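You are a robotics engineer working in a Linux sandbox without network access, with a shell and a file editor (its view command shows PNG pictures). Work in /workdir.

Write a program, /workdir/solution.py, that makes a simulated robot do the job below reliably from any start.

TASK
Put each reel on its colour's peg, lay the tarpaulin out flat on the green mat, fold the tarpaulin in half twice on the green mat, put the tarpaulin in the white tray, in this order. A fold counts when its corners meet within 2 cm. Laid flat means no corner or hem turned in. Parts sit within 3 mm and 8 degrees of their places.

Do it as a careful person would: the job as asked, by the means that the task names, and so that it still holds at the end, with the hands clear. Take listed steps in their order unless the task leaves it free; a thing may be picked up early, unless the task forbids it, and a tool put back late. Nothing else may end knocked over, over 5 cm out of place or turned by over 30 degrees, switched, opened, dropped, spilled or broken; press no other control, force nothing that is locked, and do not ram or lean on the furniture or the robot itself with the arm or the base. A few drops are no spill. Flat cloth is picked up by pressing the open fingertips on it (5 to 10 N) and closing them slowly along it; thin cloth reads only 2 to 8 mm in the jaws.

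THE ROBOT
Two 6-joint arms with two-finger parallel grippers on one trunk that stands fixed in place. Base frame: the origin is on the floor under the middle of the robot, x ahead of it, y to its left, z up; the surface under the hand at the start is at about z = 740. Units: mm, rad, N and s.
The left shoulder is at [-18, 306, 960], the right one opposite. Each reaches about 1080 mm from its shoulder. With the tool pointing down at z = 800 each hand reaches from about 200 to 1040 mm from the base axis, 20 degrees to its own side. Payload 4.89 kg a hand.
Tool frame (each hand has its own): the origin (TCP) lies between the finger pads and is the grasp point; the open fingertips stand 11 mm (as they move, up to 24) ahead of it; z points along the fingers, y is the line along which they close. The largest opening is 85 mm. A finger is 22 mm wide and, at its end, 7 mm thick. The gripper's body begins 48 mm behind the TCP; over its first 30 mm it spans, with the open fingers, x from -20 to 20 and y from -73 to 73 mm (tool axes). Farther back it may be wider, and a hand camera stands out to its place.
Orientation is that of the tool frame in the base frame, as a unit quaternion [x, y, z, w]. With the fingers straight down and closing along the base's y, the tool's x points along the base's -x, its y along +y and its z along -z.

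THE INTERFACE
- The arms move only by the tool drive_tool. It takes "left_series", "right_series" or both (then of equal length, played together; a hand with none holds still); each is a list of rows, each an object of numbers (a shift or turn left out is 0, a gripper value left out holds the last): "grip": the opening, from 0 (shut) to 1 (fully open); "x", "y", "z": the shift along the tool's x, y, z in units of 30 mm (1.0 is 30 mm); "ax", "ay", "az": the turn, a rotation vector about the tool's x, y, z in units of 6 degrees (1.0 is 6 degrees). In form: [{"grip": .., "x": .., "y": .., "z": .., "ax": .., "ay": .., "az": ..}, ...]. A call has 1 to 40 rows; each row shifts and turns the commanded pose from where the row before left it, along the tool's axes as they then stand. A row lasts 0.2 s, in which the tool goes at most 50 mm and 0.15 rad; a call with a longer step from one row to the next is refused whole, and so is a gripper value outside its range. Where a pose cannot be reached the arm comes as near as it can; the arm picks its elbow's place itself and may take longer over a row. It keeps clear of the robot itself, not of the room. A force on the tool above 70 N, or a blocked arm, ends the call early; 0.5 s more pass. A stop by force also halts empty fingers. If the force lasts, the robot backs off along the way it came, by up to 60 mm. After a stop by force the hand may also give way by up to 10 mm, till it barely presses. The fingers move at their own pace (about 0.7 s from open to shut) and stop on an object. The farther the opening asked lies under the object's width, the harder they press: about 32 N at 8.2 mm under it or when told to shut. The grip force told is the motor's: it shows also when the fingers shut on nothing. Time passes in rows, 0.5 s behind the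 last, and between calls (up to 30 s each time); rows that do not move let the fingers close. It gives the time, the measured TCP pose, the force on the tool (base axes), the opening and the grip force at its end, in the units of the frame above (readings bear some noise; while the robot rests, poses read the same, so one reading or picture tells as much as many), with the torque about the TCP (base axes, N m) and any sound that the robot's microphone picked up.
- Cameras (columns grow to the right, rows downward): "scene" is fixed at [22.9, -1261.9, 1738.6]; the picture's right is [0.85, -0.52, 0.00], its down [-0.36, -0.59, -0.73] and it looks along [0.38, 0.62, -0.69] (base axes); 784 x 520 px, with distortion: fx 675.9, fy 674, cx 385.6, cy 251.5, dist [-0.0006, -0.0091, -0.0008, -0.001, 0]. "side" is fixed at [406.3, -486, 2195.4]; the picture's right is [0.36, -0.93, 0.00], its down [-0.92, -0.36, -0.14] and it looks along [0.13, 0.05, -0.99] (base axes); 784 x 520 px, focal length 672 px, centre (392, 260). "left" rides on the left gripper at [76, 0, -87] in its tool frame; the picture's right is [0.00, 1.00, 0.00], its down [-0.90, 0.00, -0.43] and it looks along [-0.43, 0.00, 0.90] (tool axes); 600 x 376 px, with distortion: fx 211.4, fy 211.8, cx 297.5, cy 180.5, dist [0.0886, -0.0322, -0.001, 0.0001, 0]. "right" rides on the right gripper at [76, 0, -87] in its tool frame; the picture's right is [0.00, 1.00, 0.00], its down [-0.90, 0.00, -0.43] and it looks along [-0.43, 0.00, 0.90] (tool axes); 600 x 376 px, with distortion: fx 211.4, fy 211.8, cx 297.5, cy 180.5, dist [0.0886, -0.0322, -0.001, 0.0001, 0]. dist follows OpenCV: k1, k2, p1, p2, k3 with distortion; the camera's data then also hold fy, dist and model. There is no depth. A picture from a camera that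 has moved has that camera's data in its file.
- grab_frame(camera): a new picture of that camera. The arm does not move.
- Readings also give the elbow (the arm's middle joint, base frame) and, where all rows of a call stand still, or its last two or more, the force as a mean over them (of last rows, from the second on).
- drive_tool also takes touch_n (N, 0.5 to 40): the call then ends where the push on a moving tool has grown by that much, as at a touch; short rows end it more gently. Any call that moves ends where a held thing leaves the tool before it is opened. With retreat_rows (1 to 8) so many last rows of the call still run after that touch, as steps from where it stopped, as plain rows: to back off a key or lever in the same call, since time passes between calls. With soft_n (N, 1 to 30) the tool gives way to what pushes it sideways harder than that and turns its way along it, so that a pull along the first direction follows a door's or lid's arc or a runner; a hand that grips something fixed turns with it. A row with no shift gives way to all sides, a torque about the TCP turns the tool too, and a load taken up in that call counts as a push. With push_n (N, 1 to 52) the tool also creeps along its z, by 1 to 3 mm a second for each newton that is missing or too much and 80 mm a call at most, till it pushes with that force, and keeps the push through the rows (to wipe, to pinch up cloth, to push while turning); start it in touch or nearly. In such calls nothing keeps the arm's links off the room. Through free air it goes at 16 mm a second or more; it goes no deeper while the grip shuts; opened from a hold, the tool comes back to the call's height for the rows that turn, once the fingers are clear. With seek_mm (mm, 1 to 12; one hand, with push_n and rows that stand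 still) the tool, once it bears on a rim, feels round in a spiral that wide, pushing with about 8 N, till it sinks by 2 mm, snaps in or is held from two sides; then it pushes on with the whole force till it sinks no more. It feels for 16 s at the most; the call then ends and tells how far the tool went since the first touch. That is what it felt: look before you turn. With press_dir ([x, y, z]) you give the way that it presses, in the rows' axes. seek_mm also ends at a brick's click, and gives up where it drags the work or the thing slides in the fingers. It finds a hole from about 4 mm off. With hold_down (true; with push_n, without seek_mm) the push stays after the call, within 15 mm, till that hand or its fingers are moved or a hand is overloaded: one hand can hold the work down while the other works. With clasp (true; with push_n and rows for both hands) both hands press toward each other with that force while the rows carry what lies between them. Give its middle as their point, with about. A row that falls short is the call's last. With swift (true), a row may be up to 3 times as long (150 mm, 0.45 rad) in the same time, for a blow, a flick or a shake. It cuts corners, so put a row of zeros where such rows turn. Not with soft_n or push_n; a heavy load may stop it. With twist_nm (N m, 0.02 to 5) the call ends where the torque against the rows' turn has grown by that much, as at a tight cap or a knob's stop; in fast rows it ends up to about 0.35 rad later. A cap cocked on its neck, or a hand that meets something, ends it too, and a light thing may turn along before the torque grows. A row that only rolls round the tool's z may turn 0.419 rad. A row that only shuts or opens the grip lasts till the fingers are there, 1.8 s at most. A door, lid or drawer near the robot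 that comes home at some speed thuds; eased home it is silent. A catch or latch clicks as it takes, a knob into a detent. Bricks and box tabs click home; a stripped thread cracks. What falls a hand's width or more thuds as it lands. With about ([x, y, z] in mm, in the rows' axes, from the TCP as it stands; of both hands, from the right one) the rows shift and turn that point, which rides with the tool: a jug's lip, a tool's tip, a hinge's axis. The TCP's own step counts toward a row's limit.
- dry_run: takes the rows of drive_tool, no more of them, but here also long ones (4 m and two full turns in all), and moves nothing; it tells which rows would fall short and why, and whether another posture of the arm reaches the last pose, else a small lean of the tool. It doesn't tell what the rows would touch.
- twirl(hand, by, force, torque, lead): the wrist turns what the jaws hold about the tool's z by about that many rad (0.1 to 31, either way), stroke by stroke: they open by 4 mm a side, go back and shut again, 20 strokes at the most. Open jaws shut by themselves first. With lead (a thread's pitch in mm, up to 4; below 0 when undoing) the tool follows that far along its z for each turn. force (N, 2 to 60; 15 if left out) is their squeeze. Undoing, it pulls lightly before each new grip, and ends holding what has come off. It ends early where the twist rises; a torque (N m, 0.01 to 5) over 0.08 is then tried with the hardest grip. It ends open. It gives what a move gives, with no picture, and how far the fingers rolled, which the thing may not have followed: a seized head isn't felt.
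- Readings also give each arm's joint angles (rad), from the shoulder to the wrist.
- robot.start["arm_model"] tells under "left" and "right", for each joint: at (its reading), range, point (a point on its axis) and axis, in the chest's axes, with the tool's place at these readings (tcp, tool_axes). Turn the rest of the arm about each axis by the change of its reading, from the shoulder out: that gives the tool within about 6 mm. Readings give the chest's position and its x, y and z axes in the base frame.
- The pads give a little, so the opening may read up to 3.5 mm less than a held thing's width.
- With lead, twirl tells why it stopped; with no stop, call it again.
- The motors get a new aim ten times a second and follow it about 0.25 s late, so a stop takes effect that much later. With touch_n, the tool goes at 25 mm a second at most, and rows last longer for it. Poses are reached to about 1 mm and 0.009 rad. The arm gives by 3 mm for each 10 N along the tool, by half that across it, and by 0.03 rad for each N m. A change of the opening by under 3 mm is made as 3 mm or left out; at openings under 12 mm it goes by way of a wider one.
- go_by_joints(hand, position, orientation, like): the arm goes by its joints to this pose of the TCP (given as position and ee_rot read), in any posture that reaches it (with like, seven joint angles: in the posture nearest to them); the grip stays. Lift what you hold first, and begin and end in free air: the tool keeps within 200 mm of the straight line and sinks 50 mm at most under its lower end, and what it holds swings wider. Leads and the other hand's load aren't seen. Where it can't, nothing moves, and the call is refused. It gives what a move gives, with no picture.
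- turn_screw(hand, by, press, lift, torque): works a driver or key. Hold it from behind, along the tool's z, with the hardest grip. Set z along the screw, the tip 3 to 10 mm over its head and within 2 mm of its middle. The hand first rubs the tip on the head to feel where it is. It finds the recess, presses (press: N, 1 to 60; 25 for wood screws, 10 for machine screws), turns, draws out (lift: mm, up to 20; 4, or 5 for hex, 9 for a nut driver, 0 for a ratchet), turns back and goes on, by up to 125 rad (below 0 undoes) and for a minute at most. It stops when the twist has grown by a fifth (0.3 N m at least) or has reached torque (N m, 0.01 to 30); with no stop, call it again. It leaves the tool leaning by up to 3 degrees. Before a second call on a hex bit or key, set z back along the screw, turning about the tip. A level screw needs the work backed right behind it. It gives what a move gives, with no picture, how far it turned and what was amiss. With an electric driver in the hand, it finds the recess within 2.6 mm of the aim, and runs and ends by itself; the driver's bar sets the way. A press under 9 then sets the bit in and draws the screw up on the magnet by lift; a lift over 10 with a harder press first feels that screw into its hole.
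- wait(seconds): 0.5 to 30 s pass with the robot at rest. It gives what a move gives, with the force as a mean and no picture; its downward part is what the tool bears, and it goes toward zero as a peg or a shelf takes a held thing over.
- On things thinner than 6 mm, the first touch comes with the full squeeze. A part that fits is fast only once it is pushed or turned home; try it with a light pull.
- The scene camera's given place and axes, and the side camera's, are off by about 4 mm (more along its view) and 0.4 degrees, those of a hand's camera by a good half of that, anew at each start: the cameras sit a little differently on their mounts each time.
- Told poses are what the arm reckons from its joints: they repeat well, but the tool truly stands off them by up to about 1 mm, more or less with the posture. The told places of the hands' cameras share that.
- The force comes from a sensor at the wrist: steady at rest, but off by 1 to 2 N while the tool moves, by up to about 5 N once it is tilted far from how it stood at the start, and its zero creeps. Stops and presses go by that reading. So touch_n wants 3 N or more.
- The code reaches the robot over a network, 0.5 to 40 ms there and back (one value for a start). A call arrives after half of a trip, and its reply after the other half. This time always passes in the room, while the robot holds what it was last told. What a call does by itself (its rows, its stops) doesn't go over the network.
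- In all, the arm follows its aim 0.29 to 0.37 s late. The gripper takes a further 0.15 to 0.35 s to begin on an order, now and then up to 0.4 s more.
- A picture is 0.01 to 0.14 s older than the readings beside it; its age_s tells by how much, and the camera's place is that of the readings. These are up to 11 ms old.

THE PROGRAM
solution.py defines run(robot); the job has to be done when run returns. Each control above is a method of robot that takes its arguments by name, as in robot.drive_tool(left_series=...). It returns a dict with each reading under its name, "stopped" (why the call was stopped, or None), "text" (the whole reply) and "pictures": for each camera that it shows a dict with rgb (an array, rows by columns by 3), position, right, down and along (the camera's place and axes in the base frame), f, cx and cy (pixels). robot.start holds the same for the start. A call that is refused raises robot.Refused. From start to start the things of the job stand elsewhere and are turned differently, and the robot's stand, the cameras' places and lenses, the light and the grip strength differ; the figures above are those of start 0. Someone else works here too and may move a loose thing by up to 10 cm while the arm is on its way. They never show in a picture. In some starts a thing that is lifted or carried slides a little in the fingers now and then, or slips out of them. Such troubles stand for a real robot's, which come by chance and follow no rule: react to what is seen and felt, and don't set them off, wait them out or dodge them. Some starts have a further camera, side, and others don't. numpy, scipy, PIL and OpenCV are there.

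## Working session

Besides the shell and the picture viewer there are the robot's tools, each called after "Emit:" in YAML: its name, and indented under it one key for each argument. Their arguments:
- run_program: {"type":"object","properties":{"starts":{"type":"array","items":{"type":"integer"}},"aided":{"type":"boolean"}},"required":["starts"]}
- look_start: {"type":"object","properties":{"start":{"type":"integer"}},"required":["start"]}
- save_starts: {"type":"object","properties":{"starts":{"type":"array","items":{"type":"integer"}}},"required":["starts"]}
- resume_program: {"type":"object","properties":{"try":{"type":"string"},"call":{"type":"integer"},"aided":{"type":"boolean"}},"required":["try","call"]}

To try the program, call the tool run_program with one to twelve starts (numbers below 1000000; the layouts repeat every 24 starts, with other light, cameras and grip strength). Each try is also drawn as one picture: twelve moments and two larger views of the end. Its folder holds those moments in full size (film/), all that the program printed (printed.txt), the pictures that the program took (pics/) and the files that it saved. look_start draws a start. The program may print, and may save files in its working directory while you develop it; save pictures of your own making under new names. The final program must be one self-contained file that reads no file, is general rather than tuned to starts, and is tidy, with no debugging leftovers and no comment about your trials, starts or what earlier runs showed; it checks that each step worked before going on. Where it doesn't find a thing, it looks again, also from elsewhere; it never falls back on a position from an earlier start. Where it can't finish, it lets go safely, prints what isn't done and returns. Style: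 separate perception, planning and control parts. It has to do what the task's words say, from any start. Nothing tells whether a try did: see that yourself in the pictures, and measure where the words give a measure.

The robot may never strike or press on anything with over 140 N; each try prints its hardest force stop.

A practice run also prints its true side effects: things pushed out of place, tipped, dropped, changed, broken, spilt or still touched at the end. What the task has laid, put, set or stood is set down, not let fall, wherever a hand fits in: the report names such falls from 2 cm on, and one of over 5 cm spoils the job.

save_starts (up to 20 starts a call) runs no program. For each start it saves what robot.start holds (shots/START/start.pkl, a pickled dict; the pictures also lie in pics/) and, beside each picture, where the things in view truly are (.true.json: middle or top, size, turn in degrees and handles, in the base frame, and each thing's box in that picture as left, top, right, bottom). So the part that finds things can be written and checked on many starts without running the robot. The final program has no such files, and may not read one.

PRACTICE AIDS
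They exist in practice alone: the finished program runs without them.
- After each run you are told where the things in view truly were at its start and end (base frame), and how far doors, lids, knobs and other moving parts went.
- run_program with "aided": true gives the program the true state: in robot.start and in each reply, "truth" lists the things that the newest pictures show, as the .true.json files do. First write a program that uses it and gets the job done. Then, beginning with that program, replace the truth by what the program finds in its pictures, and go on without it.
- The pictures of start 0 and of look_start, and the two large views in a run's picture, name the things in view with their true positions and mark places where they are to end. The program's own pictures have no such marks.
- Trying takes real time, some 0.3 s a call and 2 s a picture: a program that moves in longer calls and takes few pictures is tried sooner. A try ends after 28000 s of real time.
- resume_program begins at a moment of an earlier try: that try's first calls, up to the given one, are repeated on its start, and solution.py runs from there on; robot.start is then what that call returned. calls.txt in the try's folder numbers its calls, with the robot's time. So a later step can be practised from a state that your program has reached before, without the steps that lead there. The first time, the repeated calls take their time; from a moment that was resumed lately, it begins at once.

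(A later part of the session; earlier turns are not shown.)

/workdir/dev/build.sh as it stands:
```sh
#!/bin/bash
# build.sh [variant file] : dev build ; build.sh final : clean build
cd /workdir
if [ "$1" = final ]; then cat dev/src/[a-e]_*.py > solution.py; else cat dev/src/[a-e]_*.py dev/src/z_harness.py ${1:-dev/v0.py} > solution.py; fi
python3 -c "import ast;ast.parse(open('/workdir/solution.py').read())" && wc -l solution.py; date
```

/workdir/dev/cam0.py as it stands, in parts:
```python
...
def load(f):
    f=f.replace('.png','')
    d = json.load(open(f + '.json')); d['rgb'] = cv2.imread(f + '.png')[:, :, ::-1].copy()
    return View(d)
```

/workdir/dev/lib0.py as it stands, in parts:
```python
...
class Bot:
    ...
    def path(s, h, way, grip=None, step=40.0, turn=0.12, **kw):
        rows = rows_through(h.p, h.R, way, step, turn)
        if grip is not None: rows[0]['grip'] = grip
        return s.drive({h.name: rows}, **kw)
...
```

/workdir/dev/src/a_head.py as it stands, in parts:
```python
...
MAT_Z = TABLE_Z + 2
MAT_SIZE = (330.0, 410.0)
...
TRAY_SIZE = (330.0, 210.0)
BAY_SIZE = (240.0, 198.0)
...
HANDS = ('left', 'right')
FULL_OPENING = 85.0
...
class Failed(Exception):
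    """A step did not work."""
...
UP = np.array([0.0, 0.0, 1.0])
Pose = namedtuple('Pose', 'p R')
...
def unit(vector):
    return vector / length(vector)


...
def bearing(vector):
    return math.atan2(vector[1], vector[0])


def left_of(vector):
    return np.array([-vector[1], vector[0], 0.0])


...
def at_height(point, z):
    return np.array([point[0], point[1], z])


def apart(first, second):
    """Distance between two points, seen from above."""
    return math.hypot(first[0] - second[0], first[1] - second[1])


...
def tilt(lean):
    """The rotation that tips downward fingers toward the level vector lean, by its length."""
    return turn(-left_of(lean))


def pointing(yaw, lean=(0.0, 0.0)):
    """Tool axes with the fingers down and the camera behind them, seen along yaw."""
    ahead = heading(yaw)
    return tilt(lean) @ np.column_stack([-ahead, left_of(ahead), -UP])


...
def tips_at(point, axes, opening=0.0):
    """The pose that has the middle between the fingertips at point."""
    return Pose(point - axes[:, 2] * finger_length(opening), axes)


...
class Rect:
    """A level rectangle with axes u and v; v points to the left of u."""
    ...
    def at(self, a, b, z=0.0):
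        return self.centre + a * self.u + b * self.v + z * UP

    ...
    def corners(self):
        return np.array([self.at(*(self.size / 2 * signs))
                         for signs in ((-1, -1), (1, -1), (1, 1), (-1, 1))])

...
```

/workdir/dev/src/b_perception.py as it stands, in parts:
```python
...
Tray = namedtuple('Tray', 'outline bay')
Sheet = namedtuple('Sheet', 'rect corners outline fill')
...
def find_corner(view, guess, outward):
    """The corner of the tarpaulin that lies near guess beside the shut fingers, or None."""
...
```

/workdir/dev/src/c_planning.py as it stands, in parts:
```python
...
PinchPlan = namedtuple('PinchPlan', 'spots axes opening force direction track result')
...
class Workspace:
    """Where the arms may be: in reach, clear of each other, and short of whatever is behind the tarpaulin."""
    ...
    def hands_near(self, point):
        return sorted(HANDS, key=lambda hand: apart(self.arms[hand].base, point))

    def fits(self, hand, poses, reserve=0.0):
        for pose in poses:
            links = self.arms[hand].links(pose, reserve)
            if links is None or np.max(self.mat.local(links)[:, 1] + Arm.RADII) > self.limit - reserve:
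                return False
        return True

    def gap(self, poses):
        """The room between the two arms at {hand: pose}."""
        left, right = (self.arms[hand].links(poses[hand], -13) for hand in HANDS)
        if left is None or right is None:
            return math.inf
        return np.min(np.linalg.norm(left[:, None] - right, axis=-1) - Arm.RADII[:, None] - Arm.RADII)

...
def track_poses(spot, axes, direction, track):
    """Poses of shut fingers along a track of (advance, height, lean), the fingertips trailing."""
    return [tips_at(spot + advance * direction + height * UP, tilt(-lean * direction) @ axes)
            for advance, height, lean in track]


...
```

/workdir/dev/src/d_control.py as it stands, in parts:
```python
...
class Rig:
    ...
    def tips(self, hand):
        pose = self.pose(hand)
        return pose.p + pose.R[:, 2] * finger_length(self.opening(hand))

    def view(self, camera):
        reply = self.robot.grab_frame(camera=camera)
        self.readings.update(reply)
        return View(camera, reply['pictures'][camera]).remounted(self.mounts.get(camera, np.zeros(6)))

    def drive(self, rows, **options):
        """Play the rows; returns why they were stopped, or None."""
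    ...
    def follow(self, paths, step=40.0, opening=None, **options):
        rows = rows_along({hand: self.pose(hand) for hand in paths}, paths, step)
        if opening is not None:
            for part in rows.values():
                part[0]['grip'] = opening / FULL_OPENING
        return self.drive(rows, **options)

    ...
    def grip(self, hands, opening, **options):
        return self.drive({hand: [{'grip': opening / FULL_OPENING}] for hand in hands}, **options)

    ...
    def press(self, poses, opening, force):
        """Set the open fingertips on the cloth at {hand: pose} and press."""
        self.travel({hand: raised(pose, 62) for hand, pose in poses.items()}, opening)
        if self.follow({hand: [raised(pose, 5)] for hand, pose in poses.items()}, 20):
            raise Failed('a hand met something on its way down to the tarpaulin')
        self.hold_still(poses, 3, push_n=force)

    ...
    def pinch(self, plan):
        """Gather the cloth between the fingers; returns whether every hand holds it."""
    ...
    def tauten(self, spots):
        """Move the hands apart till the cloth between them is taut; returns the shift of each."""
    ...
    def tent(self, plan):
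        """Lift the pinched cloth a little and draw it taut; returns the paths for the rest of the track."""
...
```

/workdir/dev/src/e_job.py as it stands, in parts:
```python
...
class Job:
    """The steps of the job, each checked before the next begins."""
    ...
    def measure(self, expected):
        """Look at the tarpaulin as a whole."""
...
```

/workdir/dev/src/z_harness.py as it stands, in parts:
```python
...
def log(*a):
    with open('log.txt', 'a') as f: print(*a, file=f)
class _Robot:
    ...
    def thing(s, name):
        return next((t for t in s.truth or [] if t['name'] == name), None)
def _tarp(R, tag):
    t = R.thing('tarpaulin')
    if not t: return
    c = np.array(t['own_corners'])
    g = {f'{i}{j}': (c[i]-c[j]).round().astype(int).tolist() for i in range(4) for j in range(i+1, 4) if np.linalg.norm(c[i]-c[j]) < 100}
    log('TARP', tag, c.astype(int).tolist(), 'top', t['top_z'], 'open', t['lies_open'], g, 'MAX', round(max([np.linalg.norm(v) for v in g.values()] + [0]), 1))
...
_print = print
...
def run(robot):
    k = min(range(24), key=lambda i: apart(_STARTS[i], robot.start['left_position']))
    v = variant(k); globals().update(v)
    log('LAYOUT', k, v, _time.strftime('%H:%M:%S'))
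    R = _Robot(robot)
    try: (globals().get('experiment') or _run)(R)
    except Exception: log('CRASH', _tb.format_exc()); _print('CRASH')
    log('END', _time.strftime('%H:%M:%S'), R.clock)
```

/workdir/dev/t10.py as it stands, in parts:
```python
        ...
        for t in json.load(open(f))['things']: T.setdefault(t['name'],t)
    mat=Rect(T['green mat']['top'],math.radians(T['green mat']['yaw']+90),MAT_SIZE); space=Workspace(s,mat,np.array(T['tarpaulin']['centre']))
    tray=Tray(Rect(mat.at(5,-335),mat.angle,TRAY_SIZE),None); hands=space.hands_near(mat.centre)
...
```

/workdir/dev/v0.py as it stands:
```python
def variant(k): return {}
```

View /workdir/dev/o.jpg

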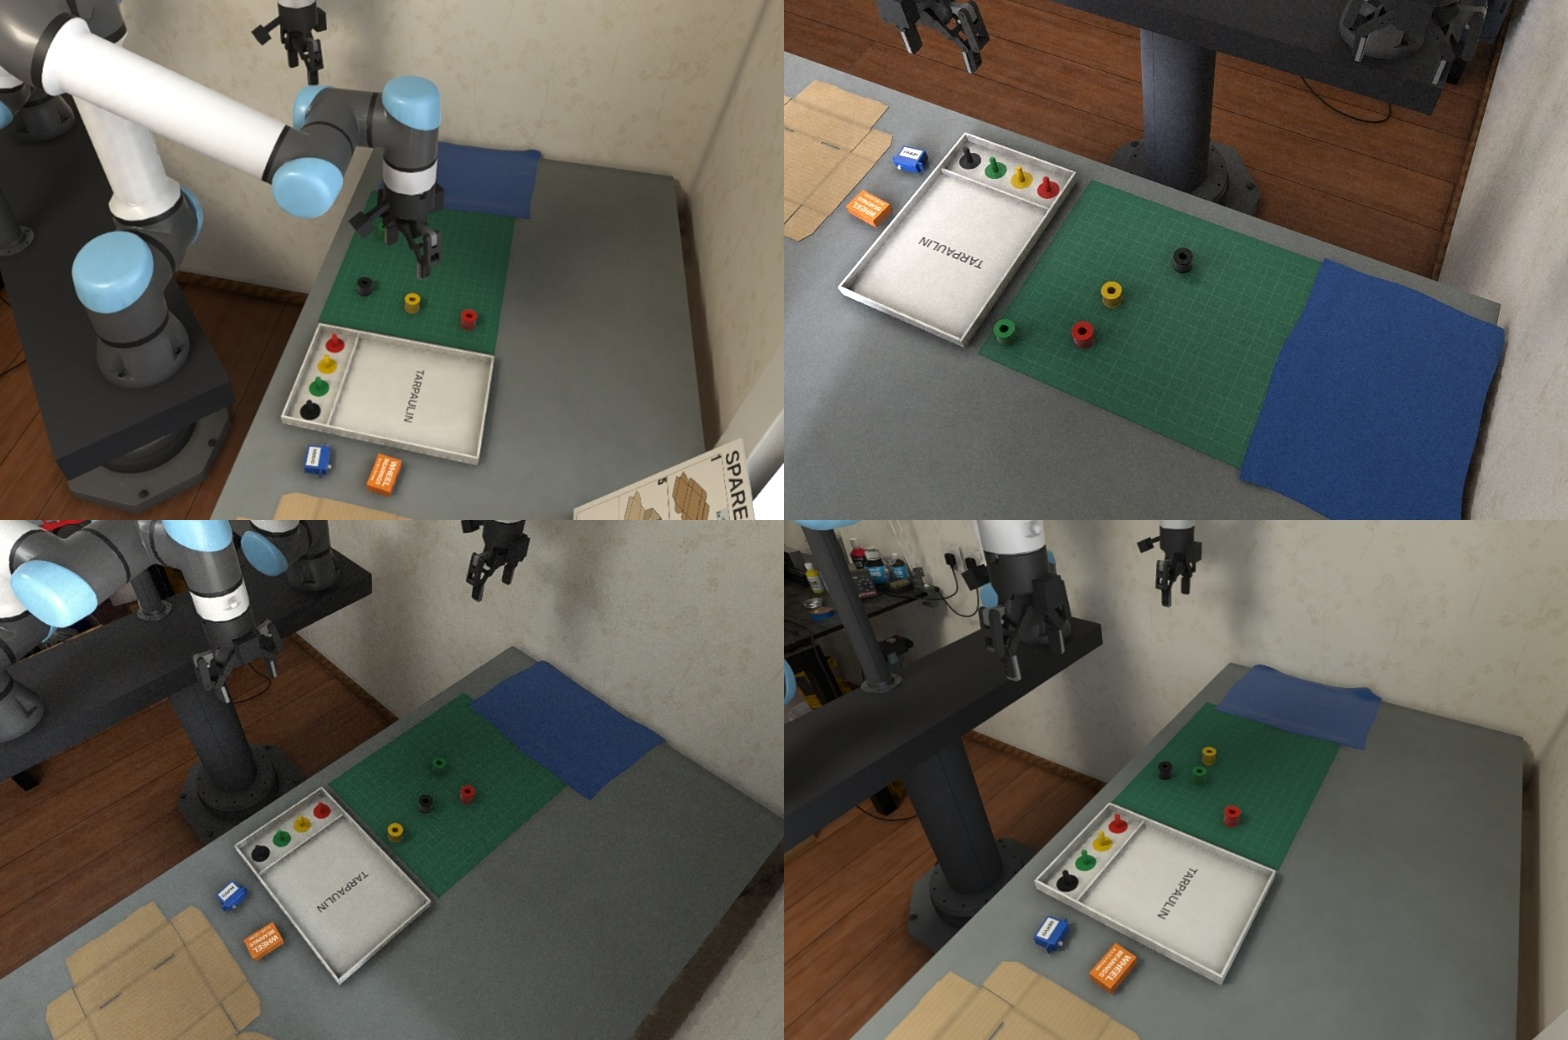

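```bash
cd /workdir; cat > dev/xlib.py <<'E'

# ---- resume helpers
import re as _re, os as _os, json as _json
def _nums(s): return [float(x) for x in _re.findall(r'-?\d+\.?\d*(?:e-?\d+)?', s)]
def run(robot):
    n = int(_os.path.basename(_os.getcwd())[:3]); k = int(_os.getcwd().split('start')[1])
    P = dict(DEFAULTS); P.update(PARAMS.get(n, {})); globals()['P'] = P
    log('LAYOUT', k % 24, PARAMS.get(n, {}), _time.strftime('%H:%M:%S'))
    R = _Robot(robot)
    job = Job(R)
    start = _pk.load(open(f'/workdir/shots/{k}/start.pkl', 'rb'))
    for l in open(f'/workdir/runs/{PARENT}_start{k}/log.txt'):
        if l.startswith('CALIB') and 'None' not in l: job.rig.mounts[l.split()[1]] = np.array(_nums(l[:l.index('{')]))
        if l.startswith('SURVEY'):
            x = _nums(l); mat = Rect(x[:2], math.radians(x[2]), MAT_SIZE)
            job.space = job.rig.space = Workspace(start, mat, mat.at(0, x[5] - 100))
            job.tray = Tray(Rect(x[11:13], math.radians(x[13]), TRAY_SIZE), Rect(x[6:8], math.radians(x[8]), BAY_SIZE))
        if l.startswith('SHEET 1') and job.sheet is None:
            x = _nums(l); c = np.array([[x[11 + 2 * i], x[12 + 2 * i], 0] for i in range(4)])
            job.sheet = Sheet(Rect(x[1:3], math.radians(x[3]), x[4:6]), c, c, 1)
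    job.hands = job.space.hands_near(job.space.mat.centre)
    job.folds_done = 1
    try: experiment(job)
    except Exception: log('CRASH', _tb.format_exc()); _print('CRASH')
    log('END', _time.strftime('%H:%M:%S'), R.clock)
def snap(job, tag, cams=('scene',)):
    for c in cams: job.rig.view(c)
    _tarp(job.rig.robot, tag)
def true_corners(job):
    return np.array([at_height(c, 0) for c in job.rig.robot.thing('tarpaulin')['own_corners']], float)
E
cat > dev/x1.py <<'E'
PARENT = '016'
DEFAULTS = dict(w=42., F=12., iend=15., iside=20., peak=88., lean=0.6, low=10., over=0., rel=34., share=0.0, back=0.)
PARAMS = {}
def experiment(job):
    rig, space = job.rig, job.space
    job.measure(job.sheet.rect)
    c = job.sheet.corners.copy(); c[:, 2] = 0
    w = P['w']
    way = unit(c[0] - c[3]); way = unit(way + P['share'] * (unit(c[1] - c[2]) - way))
    across = left_of(way) * math.copysign(1, left_of(way) @ (c[2] - c[3]))
    spots = {'left': c[3] + across * P['iside'] + way * (P['iend'] + w / 2), 'right': c[2] - across * P['iside'] + way * (P['iend'] - 6 + w / 2)}
    spots = {h: at_height(s, MAT_Z + 2) for h, s in spots.items()}
    D = apart(c[0], c[3]) - 2 * (P['iend'] + w)
    def mk(D): return [(0, 20, 0), (D / 2, P['peak'], P['lean'] / 3), (D / 2 + 25, P['peak'], P['lean'] / 2), (D, P['low'] + 15, P['lean']), (D, P['low'], P['lean'])]
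    track = mk(D)
    middle = np.mean(list(spots.values()), 0)
    options = {}
    for hand, spot in spots.items():
        inward = across * math.copysign(1, across @ (middle - spot))
        options[hand] = []
        for flip, lean in itertools.product((0, 1), np.arange(-0.3, 0.51, 0.05)):
            axes = pointing(bearing(inward) + flip * math.pi, lean * inward)
            poses = track_poses(spot, axes, way, [(0, 0, 0)] + track)
            if space.fits(hand, poses): options[hand].append((lean ** 2 + 0.01 * flip, axes, poses))
    for l, r in sorted(itertools.product(*options.values()), key=lambda p: p[0][0] + p[1][0]):
        if all(space.gap(dict(zip(HANDS, ps))) > 12 for ps in zip(l[2], r[2])): break
    else: raise Failed('no plan')
    result = Rect((c[0] + c[1]) / 2 - way * 88, bearing(way), (140, 180))
    plan = PinchPlan(spots, {'left': l[1], 'right': r[1]}, w, P['F'], way, track, result)
    rig.pinch(plan)
    snap(job, 'pinched')
    t = true_corners(job); tips = rig.tips('left')
    near = sorted(t, key=lambda x: -(x @ way))[:2]
    D = (np.mean(near, 0) - tips) @ way - (P['iend'] - 5 + w) + P['over']
    log('D', D)
    plan = plan._replace(track=mk(D))
    paths = rig.tent(plan)
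    rig.follow({h: p[:1] for h, p in paths.items()}, 18); snap(job, 'peak', ('left', 'scene'))
    rig.follow({h: p[1:] for h, p in paths.items()}, 18); snap(job, 'down', ('left', 'scene'))
    rig.grip(HANDS, P['rel']); snap(job, 'open', ('left', 'scene'))
    rig.follow({h: [Pose(p[-1].p - 70 * p[-1].R[:, 2], p[-1].R)] for h, p in paths.items()}, 15)
    job.folds_done = 2
    job.measure(result)
E
cat > dev/xb.sh <<'E'
#!/bin/bash
cd /workdir; cat dev/xlib.py $1 > dev/_x.py; dev/build.sh dev/_x.py; ls runs | tail -1
E
chmod +x dev/xb.sh; dev/xb.sh dev/x1.py
```

```text
1594 solution.py
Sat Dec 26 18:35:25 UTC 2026
016_start8
```

Emit:
resume_program:
  try: "016_start4"
  call: 121
  aided: true

```text
start 4: the program ran to its end; ended at 243 s after 23 calls; force stops 0; side effects: none; picture: runs/017_start4/film.png
truly, at the start (base frame, mm): red strap reel middle [800.0, 205.0, 755.0], turned 14.0 degrees; yellow strap reel middle [726.0, 212.0, 755.0], turned -153.0 degrees; green strap reel middle [841.0, 105.0, 755.0], turned 78.0 degrees; black strap reel middle [631.0, 281.0, 755.0], turned 128.0 degrees; tarpaulin middle [714.0, 602.0, 741.0], its own corners [[901.0, 741.0, 738.0], [541.0, 741.0, 739.0], [532.0, 471.0, 744.0], [893.0, 472.0, 743.0]], 100% lying open; green mat top [710.0, 290.0, 742.0], turned -90.0 degrees; white tray top [753.0, -45.0, 745.0], turned -90.0 degrees; white tray middle [715.0, -45.0, 758.0], turned -90.0 degrees; spare servo middle [632.0, -205.0, 750.0], turned -82.0 degrees; bearing packet middle [740.0, -205.0, 749.0], turned -96.0 degrees; spares box left front ear middle [625.0, -287.0, 741.0], turned to -0.0 degrees (shut 90.0, open 0.0); spares box left side middle [714.0, -287.0, 741.0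], turned to -0.0 degrees (shut 90.0, open 0.0); spares box left back ear middle [802.0, -287.0, 741.0], turned to 0.0 degrees (shut 90.0, open 0.0); spares box front wall middle [625.0, -400.0, 741.0], turned to -0.0 degrees (shut 90.0, open 0.0); spares box wall top middle [595.0, -400.0, 741.0], turned to -0.0 degrees (shut 90.0, open 0.0); spares box inner wall middle [566.0, -400.0, 741.0], turned to -0.0 degrees (shut 90.0, open 0.0)
truly, at the end (base frame, mm): red strap reel middle [590.0, 29.0, 758.0], turned 15.0 degrees; yellow strap reel middle [590.0, -20.0, 758.0], turned 162.0 degrees; green strap reel middle [590.0, -69.0, 758.0], turned 74.0 degrees; black strap reel middle [590.0, -118.0, 758.0], turned 126.0 degrees; tarpaulin middle [654.0, 187.0, 748.0], its own corners [[667.0, 269.0, 750.0], [648.0, 268.0, 752.0], [604.0, 290.0, 746.0], [604.0, 279.0, 743.0]], 26% lying open; green mat top [710.0, 290.0, 742.0], turned -90.0 degrees; white tray top [753.0, -45.0, 745.0], turned -90.0 degrees; white tray middle [715.0, -45.0, 758.0], turned -90.0 degrees; spare servo middle [632.0, -205.0, 750.0], turned -82.0 degrees; bearing packet middle [740.0, -205.0, 749.0], turned -96.0 degrees; spares box left front ear middle [625.0, -287.0, 741.0], turned to -0.0 degrees (shut 90.0, open 0.0)
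truly, parts that move: spares box left front ear turns from 90 (shut) to 0 (open) degrees: -0 at the start, -0 to -0 on the way, -0 at the end; spares box left side turns from 90 (shut) to 0 (open) degrees: -0 at the start, -0 to -0 on the way, -0 at the end; spares box left back ear turns from 90 (shut) to 0 (open) degrees: 0 at the start, 0 to 0 on the way, 0 at the end; spares box front wall turns from 90 (shut) to 0 (open) degrees: -0 at the start, -0 to -0 on the way, -0 at the end; spares box wall top turns from 90 (shut) to 0 (open) degrees: -0 at the start, -0 to -0 on the way, -0 at the end; spares box inner wall turns from 90 (shut) to 0 (open) degrees: -0 at the start, -0 to -0 on the way, -0 at the end; spares box left lid wing turns from 90 (shut) to 0 (open) degrees: 0 at the start, 0 to 0 on the way, 0 at the end
```

```bash
cd /workdir; cat runs/017_start4/log.txt | cut -c1-250; python3 dev/crop.py 017 4 390 690 190
```

```text
LAYOUT 4 {} 18:42:20
  #1 t206.8 r1 1 rows {} ('l', [694.7, 176.6, 1064.4], [-0.5, 0.0, -1.2], 85.1) 
  #2 grab left
SHEET 1 [[696.8 176.9] -91.8 [181.6 277.4]] exp [[696.9 176.7] -91.9 [182.1 278.3]] [[563, 270], [553, 88], [830, 84], [841, 265]] fill 0.970
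TARP f1 [[842, 267, 743], [832, 264, 745], [563, 271, 745], [571, 268, 743]] top 758.0 open 0.53 {'01': [10, 3, -2], '23': [-8, 3, 2]} MAX 10.6
  #3 t211.4 r8 15 rows {} ('l', [804.0, 247.7, 829.1], [-0.8, 0.4, -0.2], 42.2) ('r', [800.9, 103.8, 829.6], [-0.3, 0.1, 0.1], 41.9) 
  #4 t213.5 r14 3 rows {} ('l', [804.5, 245.6, 771.6], [-0.3, 0.1, -0.7], 42.2) ('r', [800.7, 105.0, 771.6], [0.0, 0.5, 0.2], 41.9) 
  #5 t216.4 r29 3 rows {'push_n': 12.0} ('l', [805.6, 246.0, 766.2], [-1.4, 1.9, 14.6], 41.6) ('r', [800.7, 105.0, 765.9], [-2.0, -1.4, 13.2], 42.9) 
PRESS 42.0 12.0 {'l': (array([-1.4,  1.9, 14.6]), array([-10.,   0.,  10.]), np.float64(1.7), 0), 'r': (array([-2. , -1.4, 13.2]), array([50., -1., 10.]), np.float64(1.6), -6)}
  #6 t225.6 r94 9 rows {'push_n': 12.0} ('l', [805.4, 246.0, 770.1], [-1.0, -1.2, 11.1], 6.3) ('r', [801.7, 105.8, 768.3], [-0.9, -0.3, 11.4], 6.3) 
PINCH True {'left': (array([804.5, 245.9]), -91, array([0., 0.]), 6.3, array([1. , 0.1, 1.7])), 'right': (array([800.4, 104.7]), 89, array([0., 0.]), 6.3, array([ 1.5,  1.3, -0.1]))} dir 179.1 [107. 164.]
  #7 grab scene
TARP pinched [[832, 267, 743], [821, 263, 745], [591, 282, 745], [592, 272, 743]] top 762.0 open 0.47 {'01': [11, 4, -2], '23': [-1, 10, 2]} MAX 11.9
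D 162.38351432943705
  #8 t227.2 r109 2 rows {} ('l', [804.7, 245.8, 781.3], [-1.2, -0.4, -1.2], 4.3) ('r', [800.8, 105.3, 781.3], [0.0, 0.7, -0.2], 3.6) 
  #9 t228.1 r116 1 rows {} ('l', [804.5, 246.3, 781.7], [-1.0, -1.4, -1.2], 4.3) ('r', [801.3, 104.8, 781.5], [-0.4, 2.0, -0.1], 3.6) 
  #10 t228.9 r124 1 rows {} ('l', [805.0, 247.0, 781.6], [-1.3, -3.2, -1.0], 4.3) ('r', [800.4, 104.2, 780.4], [0.4, 4.1, 0.0], 3.6) 
TAUT 2.0 [-1.3 -3.2 -1. ] [0.4 4.1 0. ]
  #11 t230.9 r143 7 rows {} ('l', [719.7, 249.4, 855.4], [0.5, -4.2, -1.0], 4.3) ('r', [714.4, 105.1, 855.5], [0.1, 5.0, -0.8], 3.6) 
  #12 grab left
  #13 grab scene
TARP peak [[739, 268, 807], [735, 267, 823], [601, 287, 746], [602, 277, 743]] top 846.0 open 0.3 {'01': [4, 1, -16], '23': [-1, 10, 3]} MAX 16.5
  #14 t233.4 r166 9 rows {} ('l', [629.3, 251.1, 774.5], [1.1, -4.3, -0.7], 4.3) ('r', [626.8, 106.2, 775.0], [-1.2, 5.3, -0.5], 3.6) 
  #15 grab left
  #16 grab scene
TARP down [[670, 270, 750], [657, 269, 752], [611, 290, 746], [611, 280, 743]] top 767.0 open 0.26 {'01': [13, 1, -2], '02': [59, -20, 4], '03': [59, -10, 7], '12': [46, -21, 6], '13': [46, -11, 9], '23': [0, 10, 3]} MAX 62.4
  #17 t235.3 r185 1 rows {} ('l', [629.3, 250.8, 774.9], [1.4, 1.6, 1.7], 34.3) ('r', [626.4, 105.8, 775.2], [-0.8, -0.1, 1.1], 34.3) 
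  #18 grab left
  #19 grab scene
TARP open [[671, 268, 752], [653, 267, 753], [606, 289, 746], [606, 278, 743]] top 764.0 open 0.26 {'01': [18, 1, -1], '02': [65, -21, 6], '03': [65, -10, 9], '12': [47, -22, 7], '13': [47, -11, 10], '23': [0, 11, 3]} MAX 68.6
  #20 t237.0 r196 5 rows {} ('l', [589.5, 252.5, 830.8], [1.1, 0.6, -1.5], 34.3) ('r', [586.0, 106.3, 830.3], [-0.6, 0.5, -0.7], 34.3) 
  #21 t240.0 r201 12 rows {} ('r', [348.4, -130.0, 1039.3], [0.0, 0.3, 0.4], 85.1) 
  #22 t243.0 r207 12 rows {} ('l', [675.5, 177.2, 901.1], [-0.9, -0.3, -0.6], 84.8) 
  #23 grab left
SHEET 2 [[651.1 190.4] 171.7 [131.9 183.6]] exp [[646.1 177.5] 179.1 [140. 180.]] [[726, 275], [604, 287], [568, 112], [707, 87]] fill 1.012
TARP f2 [[667, 269, 750], [648, 268, 752], [604, 290, 746], [604, 279, 743]] top 764.0 open 0.26 {'01': [19, 1, -2], '02': [63, -21, 4], '03': [63, -10, 7], '12': [44, -22, 6], '13': [44, -11, 9], '23': [0, 11, 3]} MAX 66.5
END 18:45:48 243.0
```

View /workdir/dev/o.jpg

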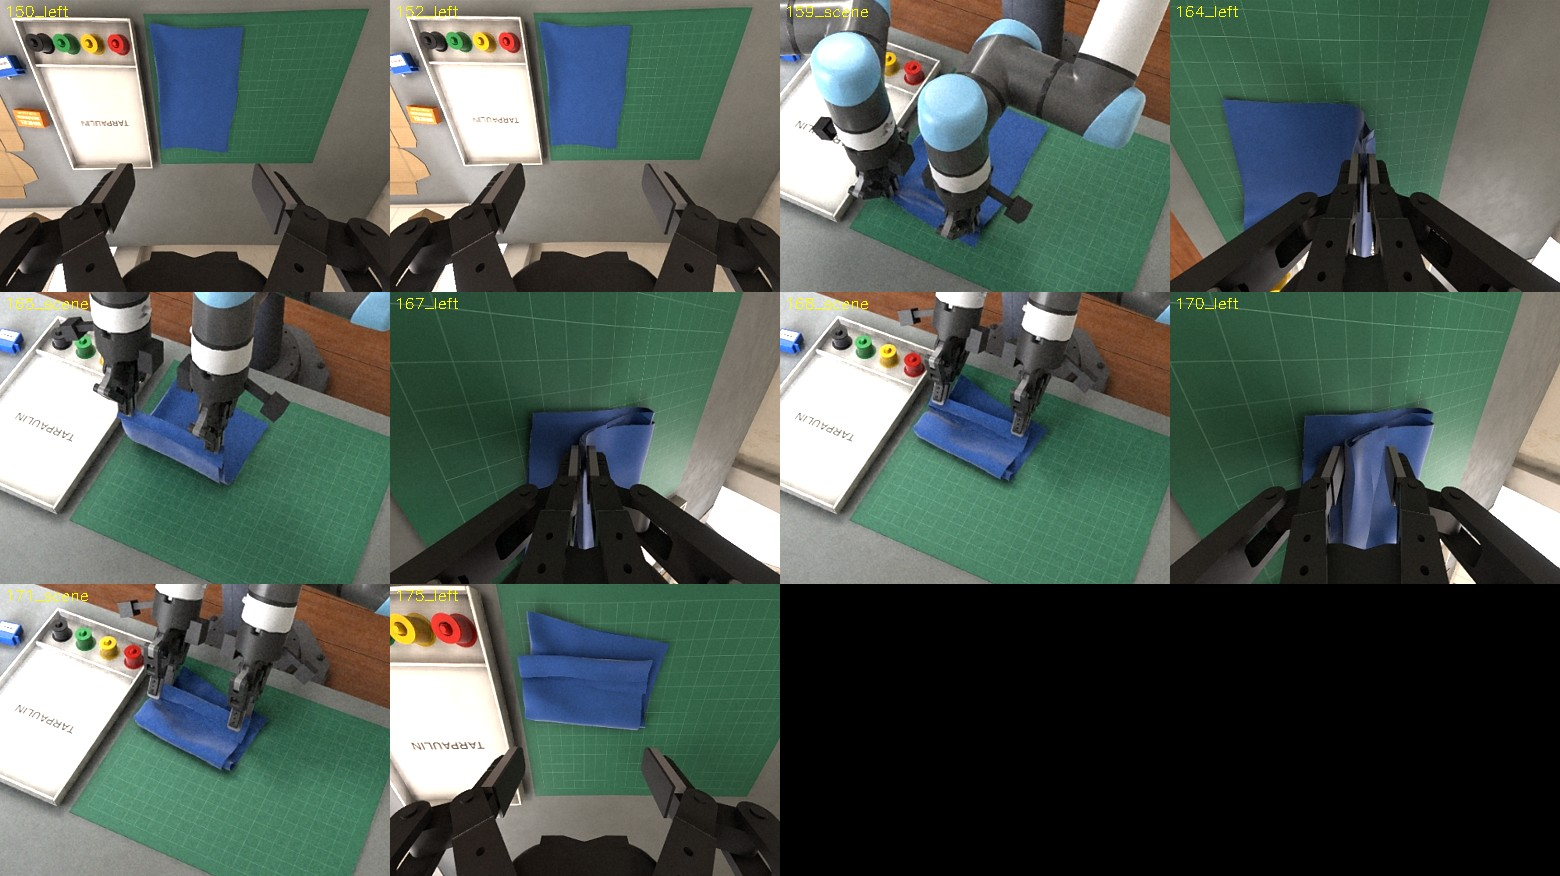

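```bash
cd /workdir; cat > dev/x2.py <<'E'
PARENT = '016'
DEFAULTS = dict(sin=(46., 40.), F=10., tilt=0.03, iside=(20., 20.), Hs=[(92, 100), (100, 108)], lean=0.7, low=9., rel=40., run=150., steps=7)
PARAMS = {18: {}, 19: dict(sin=(38., 36.), Hs=[(96, 104)], lean=0.9, rel=30.)}
def experiment(job):
    rig, space = job.rig, job.space
    c = job.sheet.corners.copy(); c[:, 2] = 0
    way = unit(c[0] - c[3])
    across = left_of(way) * math.copysign(1, left_of(way) @ (c[2] - c[3]))
    hem = unit(c[2] - c[3]); normal = left_of(hem) * math.copysign(1, left_of(hem) @ way)
    sin = dict(zip(HANDS, P['sin'])); w = {h: s + 7 for h, s in sin.items()}
    holds = {'left': c[3] + hem * P['iside'][0], 'right': c[2] - hem * P['iside'][1]}
    spots = {h: at_height(s + normal * sin[h], MAT_Z + 1.5) for h, s in holds.items()}
    def mk(H): return [(0, 20, 0), (15, H, 0), (50, H - 8, P['lean'] / 3), (100, H - 40, P['lean'] * 2 / 3), (P['run'], P['low'], P['lean'])]
    middle = np.mean(list(spots.values()), 0)
    options = {}
    for hand, spot in spots.items():
        inward = hem * math.copysign(1, hem @ (middle - spot))
        options[hand] = []
        for flip, lean in itertools.product((0, 1), np.arange(-0.3, 0.51, 0.05)):
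            axes = pointing(bearing(inward) + flip * math.pi, lean * inward)
            poses = track_poses(spot, axes, normal, [(-25, 0, 0)] + mk(100))
            if space.fits(hand, poses): options[hand].append((lean ** 2 + 0.01 * flip, axes, poses))
    for l, r in sorted(itertools.product(*options.values()), key=lambda p: p[0][0] + p[1][0]):
        if all(space.gap(dict(zip(HANDS, ps))) > 12 for ps in zip(l[2], r[2])): break
    else: raise Failed('no plan')
    axes = {'left': tilt(P['tilt'] * normal) @ l[1], 'right': tilt(P['tilt'] * normal) @ r[1]}
    W = max(w.values())
    rig.press({h: tips_at(spots[h] - normal * W / 2, axes[h], W) for h in HANDS}, W, P['F'])
    snap(job, 'pressed', ('left',))
    n = P['steps']
    rows = {h: [{'grip': float(o / FULL_OPENING), 'y': float(np.sign(axes[h][:, 1] @ normal) * (W - 4) / 2 / n / 30)} for o in np.linspace(W, 0, n + 1)[1:]] + [{'x': 0.0}] * 3 for h in HANDS}
    rig.drive(rows, push_n=P['F'])
    snap(job, 'pinched', ('left', 'right'))
    base = {h: at_height(rig.tips(h), MAT_Z + 2) for h in HANDS}
    rig.follow({h: track_poses(base[h], axes[h], normal, mk(100)[:1]) for h in HANDS}, 18)
    shifts = rig.tauten(base)
    for k, Hs in enumerate(P['Hs']):
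        paths = {h: track_poses(base[h] + shifts[h], axes[h], normal, mk(H)) for h, H in zip(HANDS, Hs)}
        if k: rig.follow({h: [p[3], p[2]] for h, p in paths.items()}, 25)
        rig.follow({h: p[1:] for h, p in paths.items()}, 20)
        out = []
        for h, o in zip(HANDS, (-hem, hem)):
            q = find_corner(rig.view(h), rig.tips(h) * [1, 1, 0] + (MAT_Z + 3) * UP + 20 * o + 36 * normal, unit(o + normal))
            out.append(None if q is None else np.array([(q - rig.tips(h)) @ normal, (q - rig.tips(h)) @ o]))
        log('DOWN', Hs, out); _tarp(rig.robot, 'down')
    rig.grip(HANDS, P['rel']); snap(job, 'open', ('left',))
    rig.follow({h: [Pose(p[-1].p - 70 * p[-1].R[:, 2], p[-1].R)] for h, p in paths.items()}, 15)
    job.folds_done = 2
    job.measure(Rect(middle + normal * (P['run'] - 32), bearing(normal), (140, 180)))
E
dev/xb.sh dev/x2.py
```

```text
1600 solution.py
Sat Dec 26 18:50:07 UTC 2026
017_start4
```

Emit:
resume_program:
  try: "016_start4"
  call: 121
  aided: true

```text
start 4: the program ran to its end; ended at 237 s after 23 calls; force stops 0; side effects: none; picture: runs/018_start4/film.png
truly, at the start (base frame, mm): red strap reel middle [800.0, 205.0, 755.0], turned 14.0 degrees; yellow strap reel middle [726.0, 212.0, 755.0], turned -153.0 degrees; green strap reel middle [841.0, 105.0, 755.0], turned 78.0 degrees; black strap reel middle [631.0, 281.0, 755.0], turned 128.0 degrees; tarpaulin middle [714.0, 602.0, 741.0], its own corners [[901.0, 741.0, 738.0], [541.0, 741.0, 739.0], [532.0, 471.0, 744.0], [893.0, 472.0, 743.0]], 100% lying open; green mat top [710.0, 290.0, 742.0], turned -90.0 degrees; white tray top [753.0, -45.0, 745.0], turned -90.0 degrees; white tray middle [715.0, -45.0, 758.0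], turned -90.0 degrees; spare servo middle [632.0, -205.0, 750.0], turned -82.0 degrees; bearing packet middle [740.0, -205.0, 749.0], turned -96.0 degrees; spares box left front ear middle [625.0, -287.0, 741.0], turned to -0.0 degrees (shut 90.0, open 0.0); spares box left side middle [714.0, -287.0, 741.0], turned to -0.0 degrees (shut 90.0, open 0.0); spares box left back ear middle [802.0, -287.0, 741.0], turned to 0.0 degrees (shut 90.0, open 0.0); spares box front wall middle [625.0, -400.0, 741.0], turned to -0.0 degrees (shut 90.0, open 0.0); spares box wall top middle [595.0, -400.0, 741.0], turned to -0.0 degrees (shut 90.0, open 0.0); spares box inner wall middle [566.0, -400.0, 741.0], turned to -0.0 degrees (shut 90.0, open 0.0)
truly, at the end (base frame, mm): red strap reel middle [590.0, 29.0, 758.0], turned 15.0 degrees; yellow strap reel middle [590.0, -20.0, 758.0], turned 162.0 degrees; green strap reel middle [590.0, -69.0, 758.0], turned 74.0 degrees; black strap reel middle [590.0, -118.0, 758.0], turned 126.0 degrees; tarpaulin middle [657.0, 191.0, 747.0], its own corners [[599.0, 275.0, 750.0], [596.0, 270.0, 749.0], [586.0, 280.0, 746.0], [598.0, 277.0, 743.0]], 28% lying open; green mat top [710.0, 290.0, 742.0], turned -90.0 degrees; white tray top [753.0, -45.0, 745.0], turned -90.0 degrees; white tray middle [715.0, -45.0, 758.0], turned -90.0 degrees; spare servo middle [632.0, -205.0, 750.0], turned -82.0 degrees; bearing packet middle [740.0, -205.0, 749.0], turned -96.0 degrees; spares box left front ear middle [625.0, -287.0, 741.0], turned to -0.0 degrees (shut 90.0, open 0.0)
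truly, parts that move: spares box left front ear turns from 90 (shut) to 0 (open) degrees: -0 at the start, -0 to -0 on the way, -0 at the end; spares box left side turns from 90 (shut) to 0 (open) degrees: -0 at the start, -0 to -0 on the way, -0 at the end; spares box left back ear turns from 90 (shut) to 0 (open) degrees: 0 at the start, 0 to 0 on the way, 0 at the end; spares box front wall turns from 90 (shut) to 0 (open) degrees: -0 at the start, -0 to -0 on the way, -0 at the end; spares box wall top turns from 90 (shut) to 0 (open) degrees: -0 at the start, -0 to -0 on the way, -0 at the end; spares box inner wall turns from 90 (shut) to 0 (open) degrees: -0 at the start, -0 to -0 on the way, -0 at the end; spares box left lid wing turns from 90 (shut) to 0 (open) degrees: 0 at the start, 0 to 0 on the way, 0 at the end
```

Emit:
resume_program:
  try: "016_start4"
  call: 121
  aided: true

```text
start 4: the program ran to its end; ended at 233 s after 22 calls; force stops 0; side effects: none; picture: runs/019_start4/film.png
truly, at the start (base frame, mm): red strap reel middle [800.0, 205.0, 755.0], turned 14.0 degrees; yellow strap reel middle [726.0, 212.0, 755.0], turned -153.0 degrees; green strap reel middle [841.0, 105.0, 755.0], turned 78.0 degrees; black strap reel middle [631.0, 281.0, 755.0], turned 128.0 degrees; tarpaulin middle [714.0, 602.0, 741.0], its own corners [[901.0, 741.0, 738.0], [541.0, 741.0, 739.0], [532.0, 471.0, 744.0], [893.0, 472.0, 743.0]], 100% lying open; green mat top [710.0, 290.0, 742.0], turned -90.0 degrees; white tray top [753.0, -45.0, 745.0], turned -90.0 degrees; white tray middle [715.0, -45.0, 758.0], turned -90.0 degrees; spare servo middle [632.0, -205.0, 750.0], turned -82.0 degrees; bearing packet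 middle [740.0, -205.0, 749.0], turned -96.0 degrees; spares box left front ear middle [625.0, -287.0, 741.0], turned to -0.0 degrees (shut 90.0, open 0.0); spares box left side middle [714.0, -287.0, 741.0], turned to -0.0 degrees (shut 90.0, open 0.0); spares box left back ear middle [802.0, -287.0, 741.0], turned to 0.0 degrees (shut 90.0, open 0.0); spares box front wall middle [625.0, -400.0, 741.0], turned to -0.0 degrees (shut 90.0, open 0.0); spares box wall top middle [595.0, -400.0, 741.0], turned to -0.0 degrees (shut 90.0, open 0.0); spares box inner wall middle [566.0, -400.0, 741.0], turned to -0.0 degrees (shut 90.0, open 0.0)
truly, at the end (base frame, mm): red strap reel middle [590.0, 29.0, 758.0], turned 15.0 degrees; yellow strap reel middle [590.0, -20.0, 758.0], turned 162.0 degrees; green strap reel middle [590.0, -69.0, 758.0], turned 74.0 degrees; black strap reel middle [590.0, -118.0, 758.0], turned 126.0 degrees; tarpaulin middle [664.0, 184.0, 747.0], its own corners [[646.0, 274.0, 760.0], [622.0, 273.0, 755.0], [588.0, 277.0, 746.0], [597.0, 272.0, 743.0]], 30% lying open; green mat top [710.0, 290.0, 742.0], turned -90.0 degrees; white tray top [753.0, -45.0, 745.0], turned -90.0 degrees; white tray middle [715.0, -45.0, 758.0], turned -90.0 degrees; spare servo middle [632.0, -205.0, 750.0], turned -82.0 degrees; spares box left front ear middle [625.0, -287.0, 741.0], turned to -0.0 degrees (shut 90.0, open 0.0)
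truly, parts that move: spares box left front ear turns from 90 (shut) to 0 (open) degrees: -0 at the start, -0 to -0 on the way, -0 at the end; spares box left side turns from 90 (shut) to 0 (open) degrees: -0 at the start, -0 to -0 on the way, -0 at the end; spares box left back ear turns from 90 (shut) to 0 (open) degrees: 0 at the start, 0 to 0 on the way, 0 at the end; spares box front wall turns from 90 (shut) to 0 (open) degrees: -0 at the start, -0 to -0 on the way, -0 at the end; spares box wall top turns from 90 (shut) to 0 (open) degrees: -0 at the start, -0 to -0 on the way, -0 at the end; spares box inner wall turns from 90 (shut) to 0 (open) degrees: -0 at the start, -0 to -0 on the way, -0 at the end; spares box left lid wing turns from 90 (shut) to 0 (open) degrees: 0 at the start, 0 to 0 on the way, 0 at the end
```

```bash
cd /workdir; for r in 018 019; do cat runs/${r}_start4/log.txt | grep -v grab | cut -c1-230; done; python3 dev/crop.py 018 5 310 690 190; cp dev/o.jpg dev/o2.jpg; python3 dev/crop.py 019 5 310 690 190; python3 -c "
import cv2,numpy as np
cv2.imwrite('dev/o.jpg',np.vstack([cv2.imread('dev/o2.jpg'),cv2.imread('dev/o.jpg')]))"
```

```text
LAYOUT 4 {} 18:50:31
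  #1 t209.7 r7 15 rows {} ('l', [822.5, 246.8, 824.9], [-0.5, 0.3, -0.8], 53.1) ('r', [818.7, 102.1, 826.3], [-0.3, -0.6, 0.3], 52.8) 
  #2 t210.9 r10 3 rows {} ('l', [821.2, 246.0, 769.4], [-0.6, 0.4, 0.1], 53.1) ('r', [818.1, 103.0, 769.8], [0.0, -0.2, 0.7], 52.8) 
  #3 t212.2 r15 3 rows {'push_n': 10.0} ('l', [820.8, 245.8, 763.0], [-1.1, 1.7, 10.9], 54.1) ('r', [818.8, 103.3, 764.0], [-0.2, -1.5, 10.1], 53.5) 
PRESS 53.0 10.0 {'l': (array([-1.1,  1.7, 10.9]), array([177., -52.,   2.]), np.float64(0.7), -35), 'r': (array([-0.2, -1.5, 10.1]), array([-95., 237.,   6.]), np.float64(1.6), 25)}
TARP pressed [[842, 267, 743], [832, 264, 745], [563, 271, 745], [571, 268, 743]] top 758.0 open 0.53 {'01': [10, 3, -2], '23': [-8, 3, 2]} MAX 10.6
  #5 t214.8 r41 10 rows {'push_n': 10.0} ('l', [797.8, 246.7, 768.2], [1.7, -0.6, 8.7], 7.9) ('r', [795.2, 105.3, 768.3], [1.6, 0.0, 10.7], 5.3) 
TARP pinched [[814, 267, 743], [800, 257, 778], [567, 274, 745], [575, 271, 743]] top 778.0 open 0.48 {'01': [14, 10, -35], '23': [-8, 3, 2]} MAX 39.0
  #8 t216.5 r54 2 rows {} ('l', [796.5, 247.3, 783.1], [-0.7, -0.1, -1.0], 2.6) ('r', [793.8, 105.2, 781.1], [0.2, 0.1, -0.4], 5.3) 
  #9 t217.3 r57 1 rows {} ('l', [796.1, 248.1, 783.1], [-0.6, -0.5, -0.7], 2.6) ('r', [794.2, 104.5, 781.3], [-0.2, 0.7, -0.1], 5.3) 
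  #10 t218.1 r62 1 rows {} ('l', [796.8, 248.9, 783.2], [-1.1, -2.7, -0.5], 2.6) ('r', [793.6, 103.8, 781.3], [0.6, 2.7, 0.3], 5.3) 
TAUT 2.0 [-1.1 -2.7 -0.5] [0.6 2.7 0.3]
  #11 t221.9 r84 16 rows {} ('l', [632.1, 260.2, 772.5], [1.7, -2.3, -0.3], 2.6) ('r', [628.5, 114.9, 772.4], [-0.6, 3.2, 0.2], 5.0) 
DOWN (92, 100) [array([57.1, 18.7]), array([61.2, 18.6])]
TARP down [[661, 279, 754], [626, 269, 781], [590, 283, 745], [602, 279, 743]] top 781.0 open 0.28 {'01': [35, 10, -27], '02': [71, -4, 9], '03': [59, 0, 11], '12': [36, -14, 36], '13': [24, -10, 38], '23': [-12, 4, 2]} MAX 71.7
  #14 t224.0 r96 7 rows {} ('l', [743.1, 252.4, 859.8], [0.0, -2.8, -1.2], 2.6) ('r', [740.6, 107.1, 866.3], [-0.6, 2.7, -0.8], 4.3) 
  #15 t227.6 r120 15 rows {} ('l', [632.2, 259.9, 771.4], [2.3, -2.3, -0.6], 2.6) ('r', [628.4, 114.1, 773.2], [-0.6, 3.9, -0.5], 4.3) 
DOWN (100, 108) [array([56. , 17.8]), array([52.4, 18.7])]
TARP down [[661, 278, 754], [627, 268, 780], [599, 281, 745], [610, 277, 743]] top 780.0 open 0.28 {'01': [34, 10, -26], '02': [62, -3, 9], '03': [51, 1, 11], '12': [28, -13, 35], '13': [17, -9, 37], '23': [-11, 4, 2]} MAX 62.7
  #18 t229.1 r129 1 rows {} ('l', [632.6, 260.4, 772.3], [0.2, 0.5, 2.1], 40.9) ('r', [629.1, 113.9, 774.3], [-0.9, 0.8, 1.8], 40.9) 
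TARP open [[654, 275, 761], [613, 265, 776], [592, 280, 752], [602, 277, 743]] top 776.0 open 0.28 {'01': [41, 10, -15], '02': [62, -5, 9], '03': [52, -2, 18], '12': [21, -15, 24], '13': [11, -12, 33], '23': [-10, 3, 9]} MAX 62.8
  #20 t230.7 r136 5 rows {} ('l', [589.7, 262.8, 824.5], [1.5, 1.1, -1.4], 39.9) ('r', [586.7, 110.9, 825.9], [-0.7, 0.8, -0.9], 40.3) 
  #21 t233.8 r139 12 rows {} ('r', [349.7, -129.9, 1040.1], [-0.8, 0.3, -0.2], 85.1) 
  #22 t237.4 r142 15 rows {} ('l', [702.5, 184.7, 912.6], [-0.6, 0.6, -0.9], 85.1) 
SHEET 2 [[653.2 191. ] 179.5 [141.7 184.8]] exp [[675.4 185.2] 176.2 [140. 180.]] [[725, 288], [587, 279], [578, 101], [723, 96]] fill 0.991
TARP f2 [[599, 275, 750], [596, 270, 749], [586, 280, 746], [598, 277, 743]] top 763.0 open 0.28 {'01': [3, 5, 1], '02': [13, -5, 4], '03': [1, -2, 7], '12': [10, -10, 3], '13': [-2, -7, 6], '23': [-12, 3, 3]} MAX 14.5
END 18:52:54 237.4
LAYOUT 4 {'sin': (38.0, 36.0), 'Hs': [(96, 104)], 'lean': 0.9, 'rel': 30.0} 18:53:40
  #1 t209.7 r6 15 rows {} ('l', [826.1, 246.1, 826.1], [-0.6, 0.1, -0.5], 45.2) ('r', [818.6, 102.1, 827.6], [-0.3, -0.7, -0.1], 44.9) 
  #2 t210.9 r8 3 rows {} ('l', [825.3, 245.9, 770.9], [-0.6, 0.4, 0.0], 45.2) ('r', [818.6, 103.3, 771.0], [0.1, -0.2, 0.5], 44.9) 
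  #3 t212.1 r12 3 rows {'push_n': 10.0} ('l', [825.5, 245.8, 764.5], [-2.0, 0.8, 12.2], 45.9) ('r', [818.7, 103.1, 765.5], [-0.6, -2.0, 9.8], 45.2) 
PRESS 45.0 10.0 {'l': (array([-2. ,  0.8, 12.2]), array([249., -17., -20.]), np.float64(0.7), -37), 'r': (array([-0.6, -2. ,  9.8]), array([-59., 154.,  10.]), np.float64(1.7), 29)}
TARP pressed [[842, 267, 743], [832, 264, 745], [563, 271, 745], [571, 268, 743]] top 758.0 open 0.53 {'01': [10, 3, -2], '23': [-8, 3, 2]} MAX 10.6
  #5 t214.8 r23 10 rows {'push_n': 10.0} ('l', [806.1, 247.3, 768.2], [2.5, 0.3, 9.6], 8.2) ('r', [799.3, 105.1, 768.4], [2.9, 0.2, 9.7], 6.9) 
TARP pinched [[813, 268, 743], [811, 262, 759], [568, 274, 745], [576, 270, 743]] top 759.0 open 0.47 {'01': [2, 6, -16], '23': [-8, 4, 2]} MAX 17.2
  #8 t215.8 r29 2 rows {} ('l', [804.7, 247.7, 781.9], [-0.4, 0.5, -0.6], 7.9) ('r', [798.1, 105.0, 782.0], [0.0, 0.1, -0.2], 6.3) 
  #9 t216.6 r32 1 rows {} ('l', [804.7, 247.6, 781.9], [-0.6, 0.3, -0.8], 7.9) ('r', [798.6, 104.3, 781.9], [-0.1, 0.2, -0.2], 6.3) 
  #10 t217.4 r35 1 rows {} ('l', [805.0, 250.4, 782.4], [0.0, -1.9, -0.8], 7.9) ('r', [797.7, 103.1, 782.0], [0.2, 2.5, 0.3], 6.3) 
  #11 t218.3 r40 1 rows {} ('l', [804.9, 250.3, 781.6], [-0.2, -3.0, -1.0], 7.9) ('r', [797.5, 102.7, 782.1], [0.2, 3.4, 0.0], 6.3) 
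TAUT 3.0 [-0.2 -3.  -1. ] [0.2 3.4 0. ]
  #12 t222.3 r64 17 rows {} ('l', [637.8, 261.8, 769.5], [1.5, -2.9, -1.0], 7.9) ('r', [630.3, 113.6, 767.9], [-0.6, 4.0, -0.5], 5.9) 
DOWN (96, 104) [array([62.5, 10.2]), array([65.9, 24.5])]
TARP down [[665, 275, 756], [649, 276, 766], [594, 276, 746], [604, 271, 743]] top 766.0 open 0.3 {'01': [16, -1, -10], '02': [71, -1, 10], '03': [61, 4, 13], '12': [55, 0, 20], '13': [45, 5, 23], '23': [-10, 5, 3]} MAX 71.7
  #15 t223.8 r73 1 rows {} ('l', [637.5, 263.2, 771.2], [1.9, 1.3, 1.7], 30.7) ('r', [630.3, 112.5, 769.5], [-1.1, 1.5, 2.0], 30.7) 
TARP open [[657, 270, 768], [634, 268, 775], [591, 277, 748], [600, 272, 743]] top 775.0 open 0.3 {'01': [23, 2, -7], '02': [66, -7, 20], '03': [57, -2, 25], '12': [43, -9, 27], '13': [34, -4, 32], '23': [-9, 5, 5]} MAX 69.3
  #17 t225.4 r78 5 rows {} ('l', [584.1, 265.0, 811.9], [2.2, 0.9, -1.9], 30.0) ('r', [578.0, 110.6, 811.6], [-0.5, 1.2, -2.1], 30.0) 
  #18 t228.4 r81 12 rows {} ('r', [347.2, -128.9, 1039.5], [0.1, 0.6, 0.3], 85.1) 
  #19 t232.1 r83 15 rows {} ('l', [707.7, 183.9, 912.5], [-0.9, -0.5, -0.2], 85.1) 
  #21 t233.4 r87 3 rows {} ('l', [649.1, 225.9, 950.2], [-0.7, -0.1, -1.2], 85.1) 
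SHEET 2 [[658.1 180.3] 174.5 [157.8 179.8]] exp [[681.3 184.8] 176.2 [140. 180.]] [[747, 263], [588, 276], [571, 97], [727, 84]] fill 1.001
TARP f2 [[646, 274, 760], [622, 273, 755], [588, 277, 746], [597, 272, 743]] top 766.0 open 0.3 {'01': [24, 1, 5], '02': [58, -3, 14], '03': [49, 2, 17], '12': [34, -4, 9], '13': [25, 1, 12], '23': [-9, 5, 3]} MAX 59.7
END 18:55:08 233.4
```

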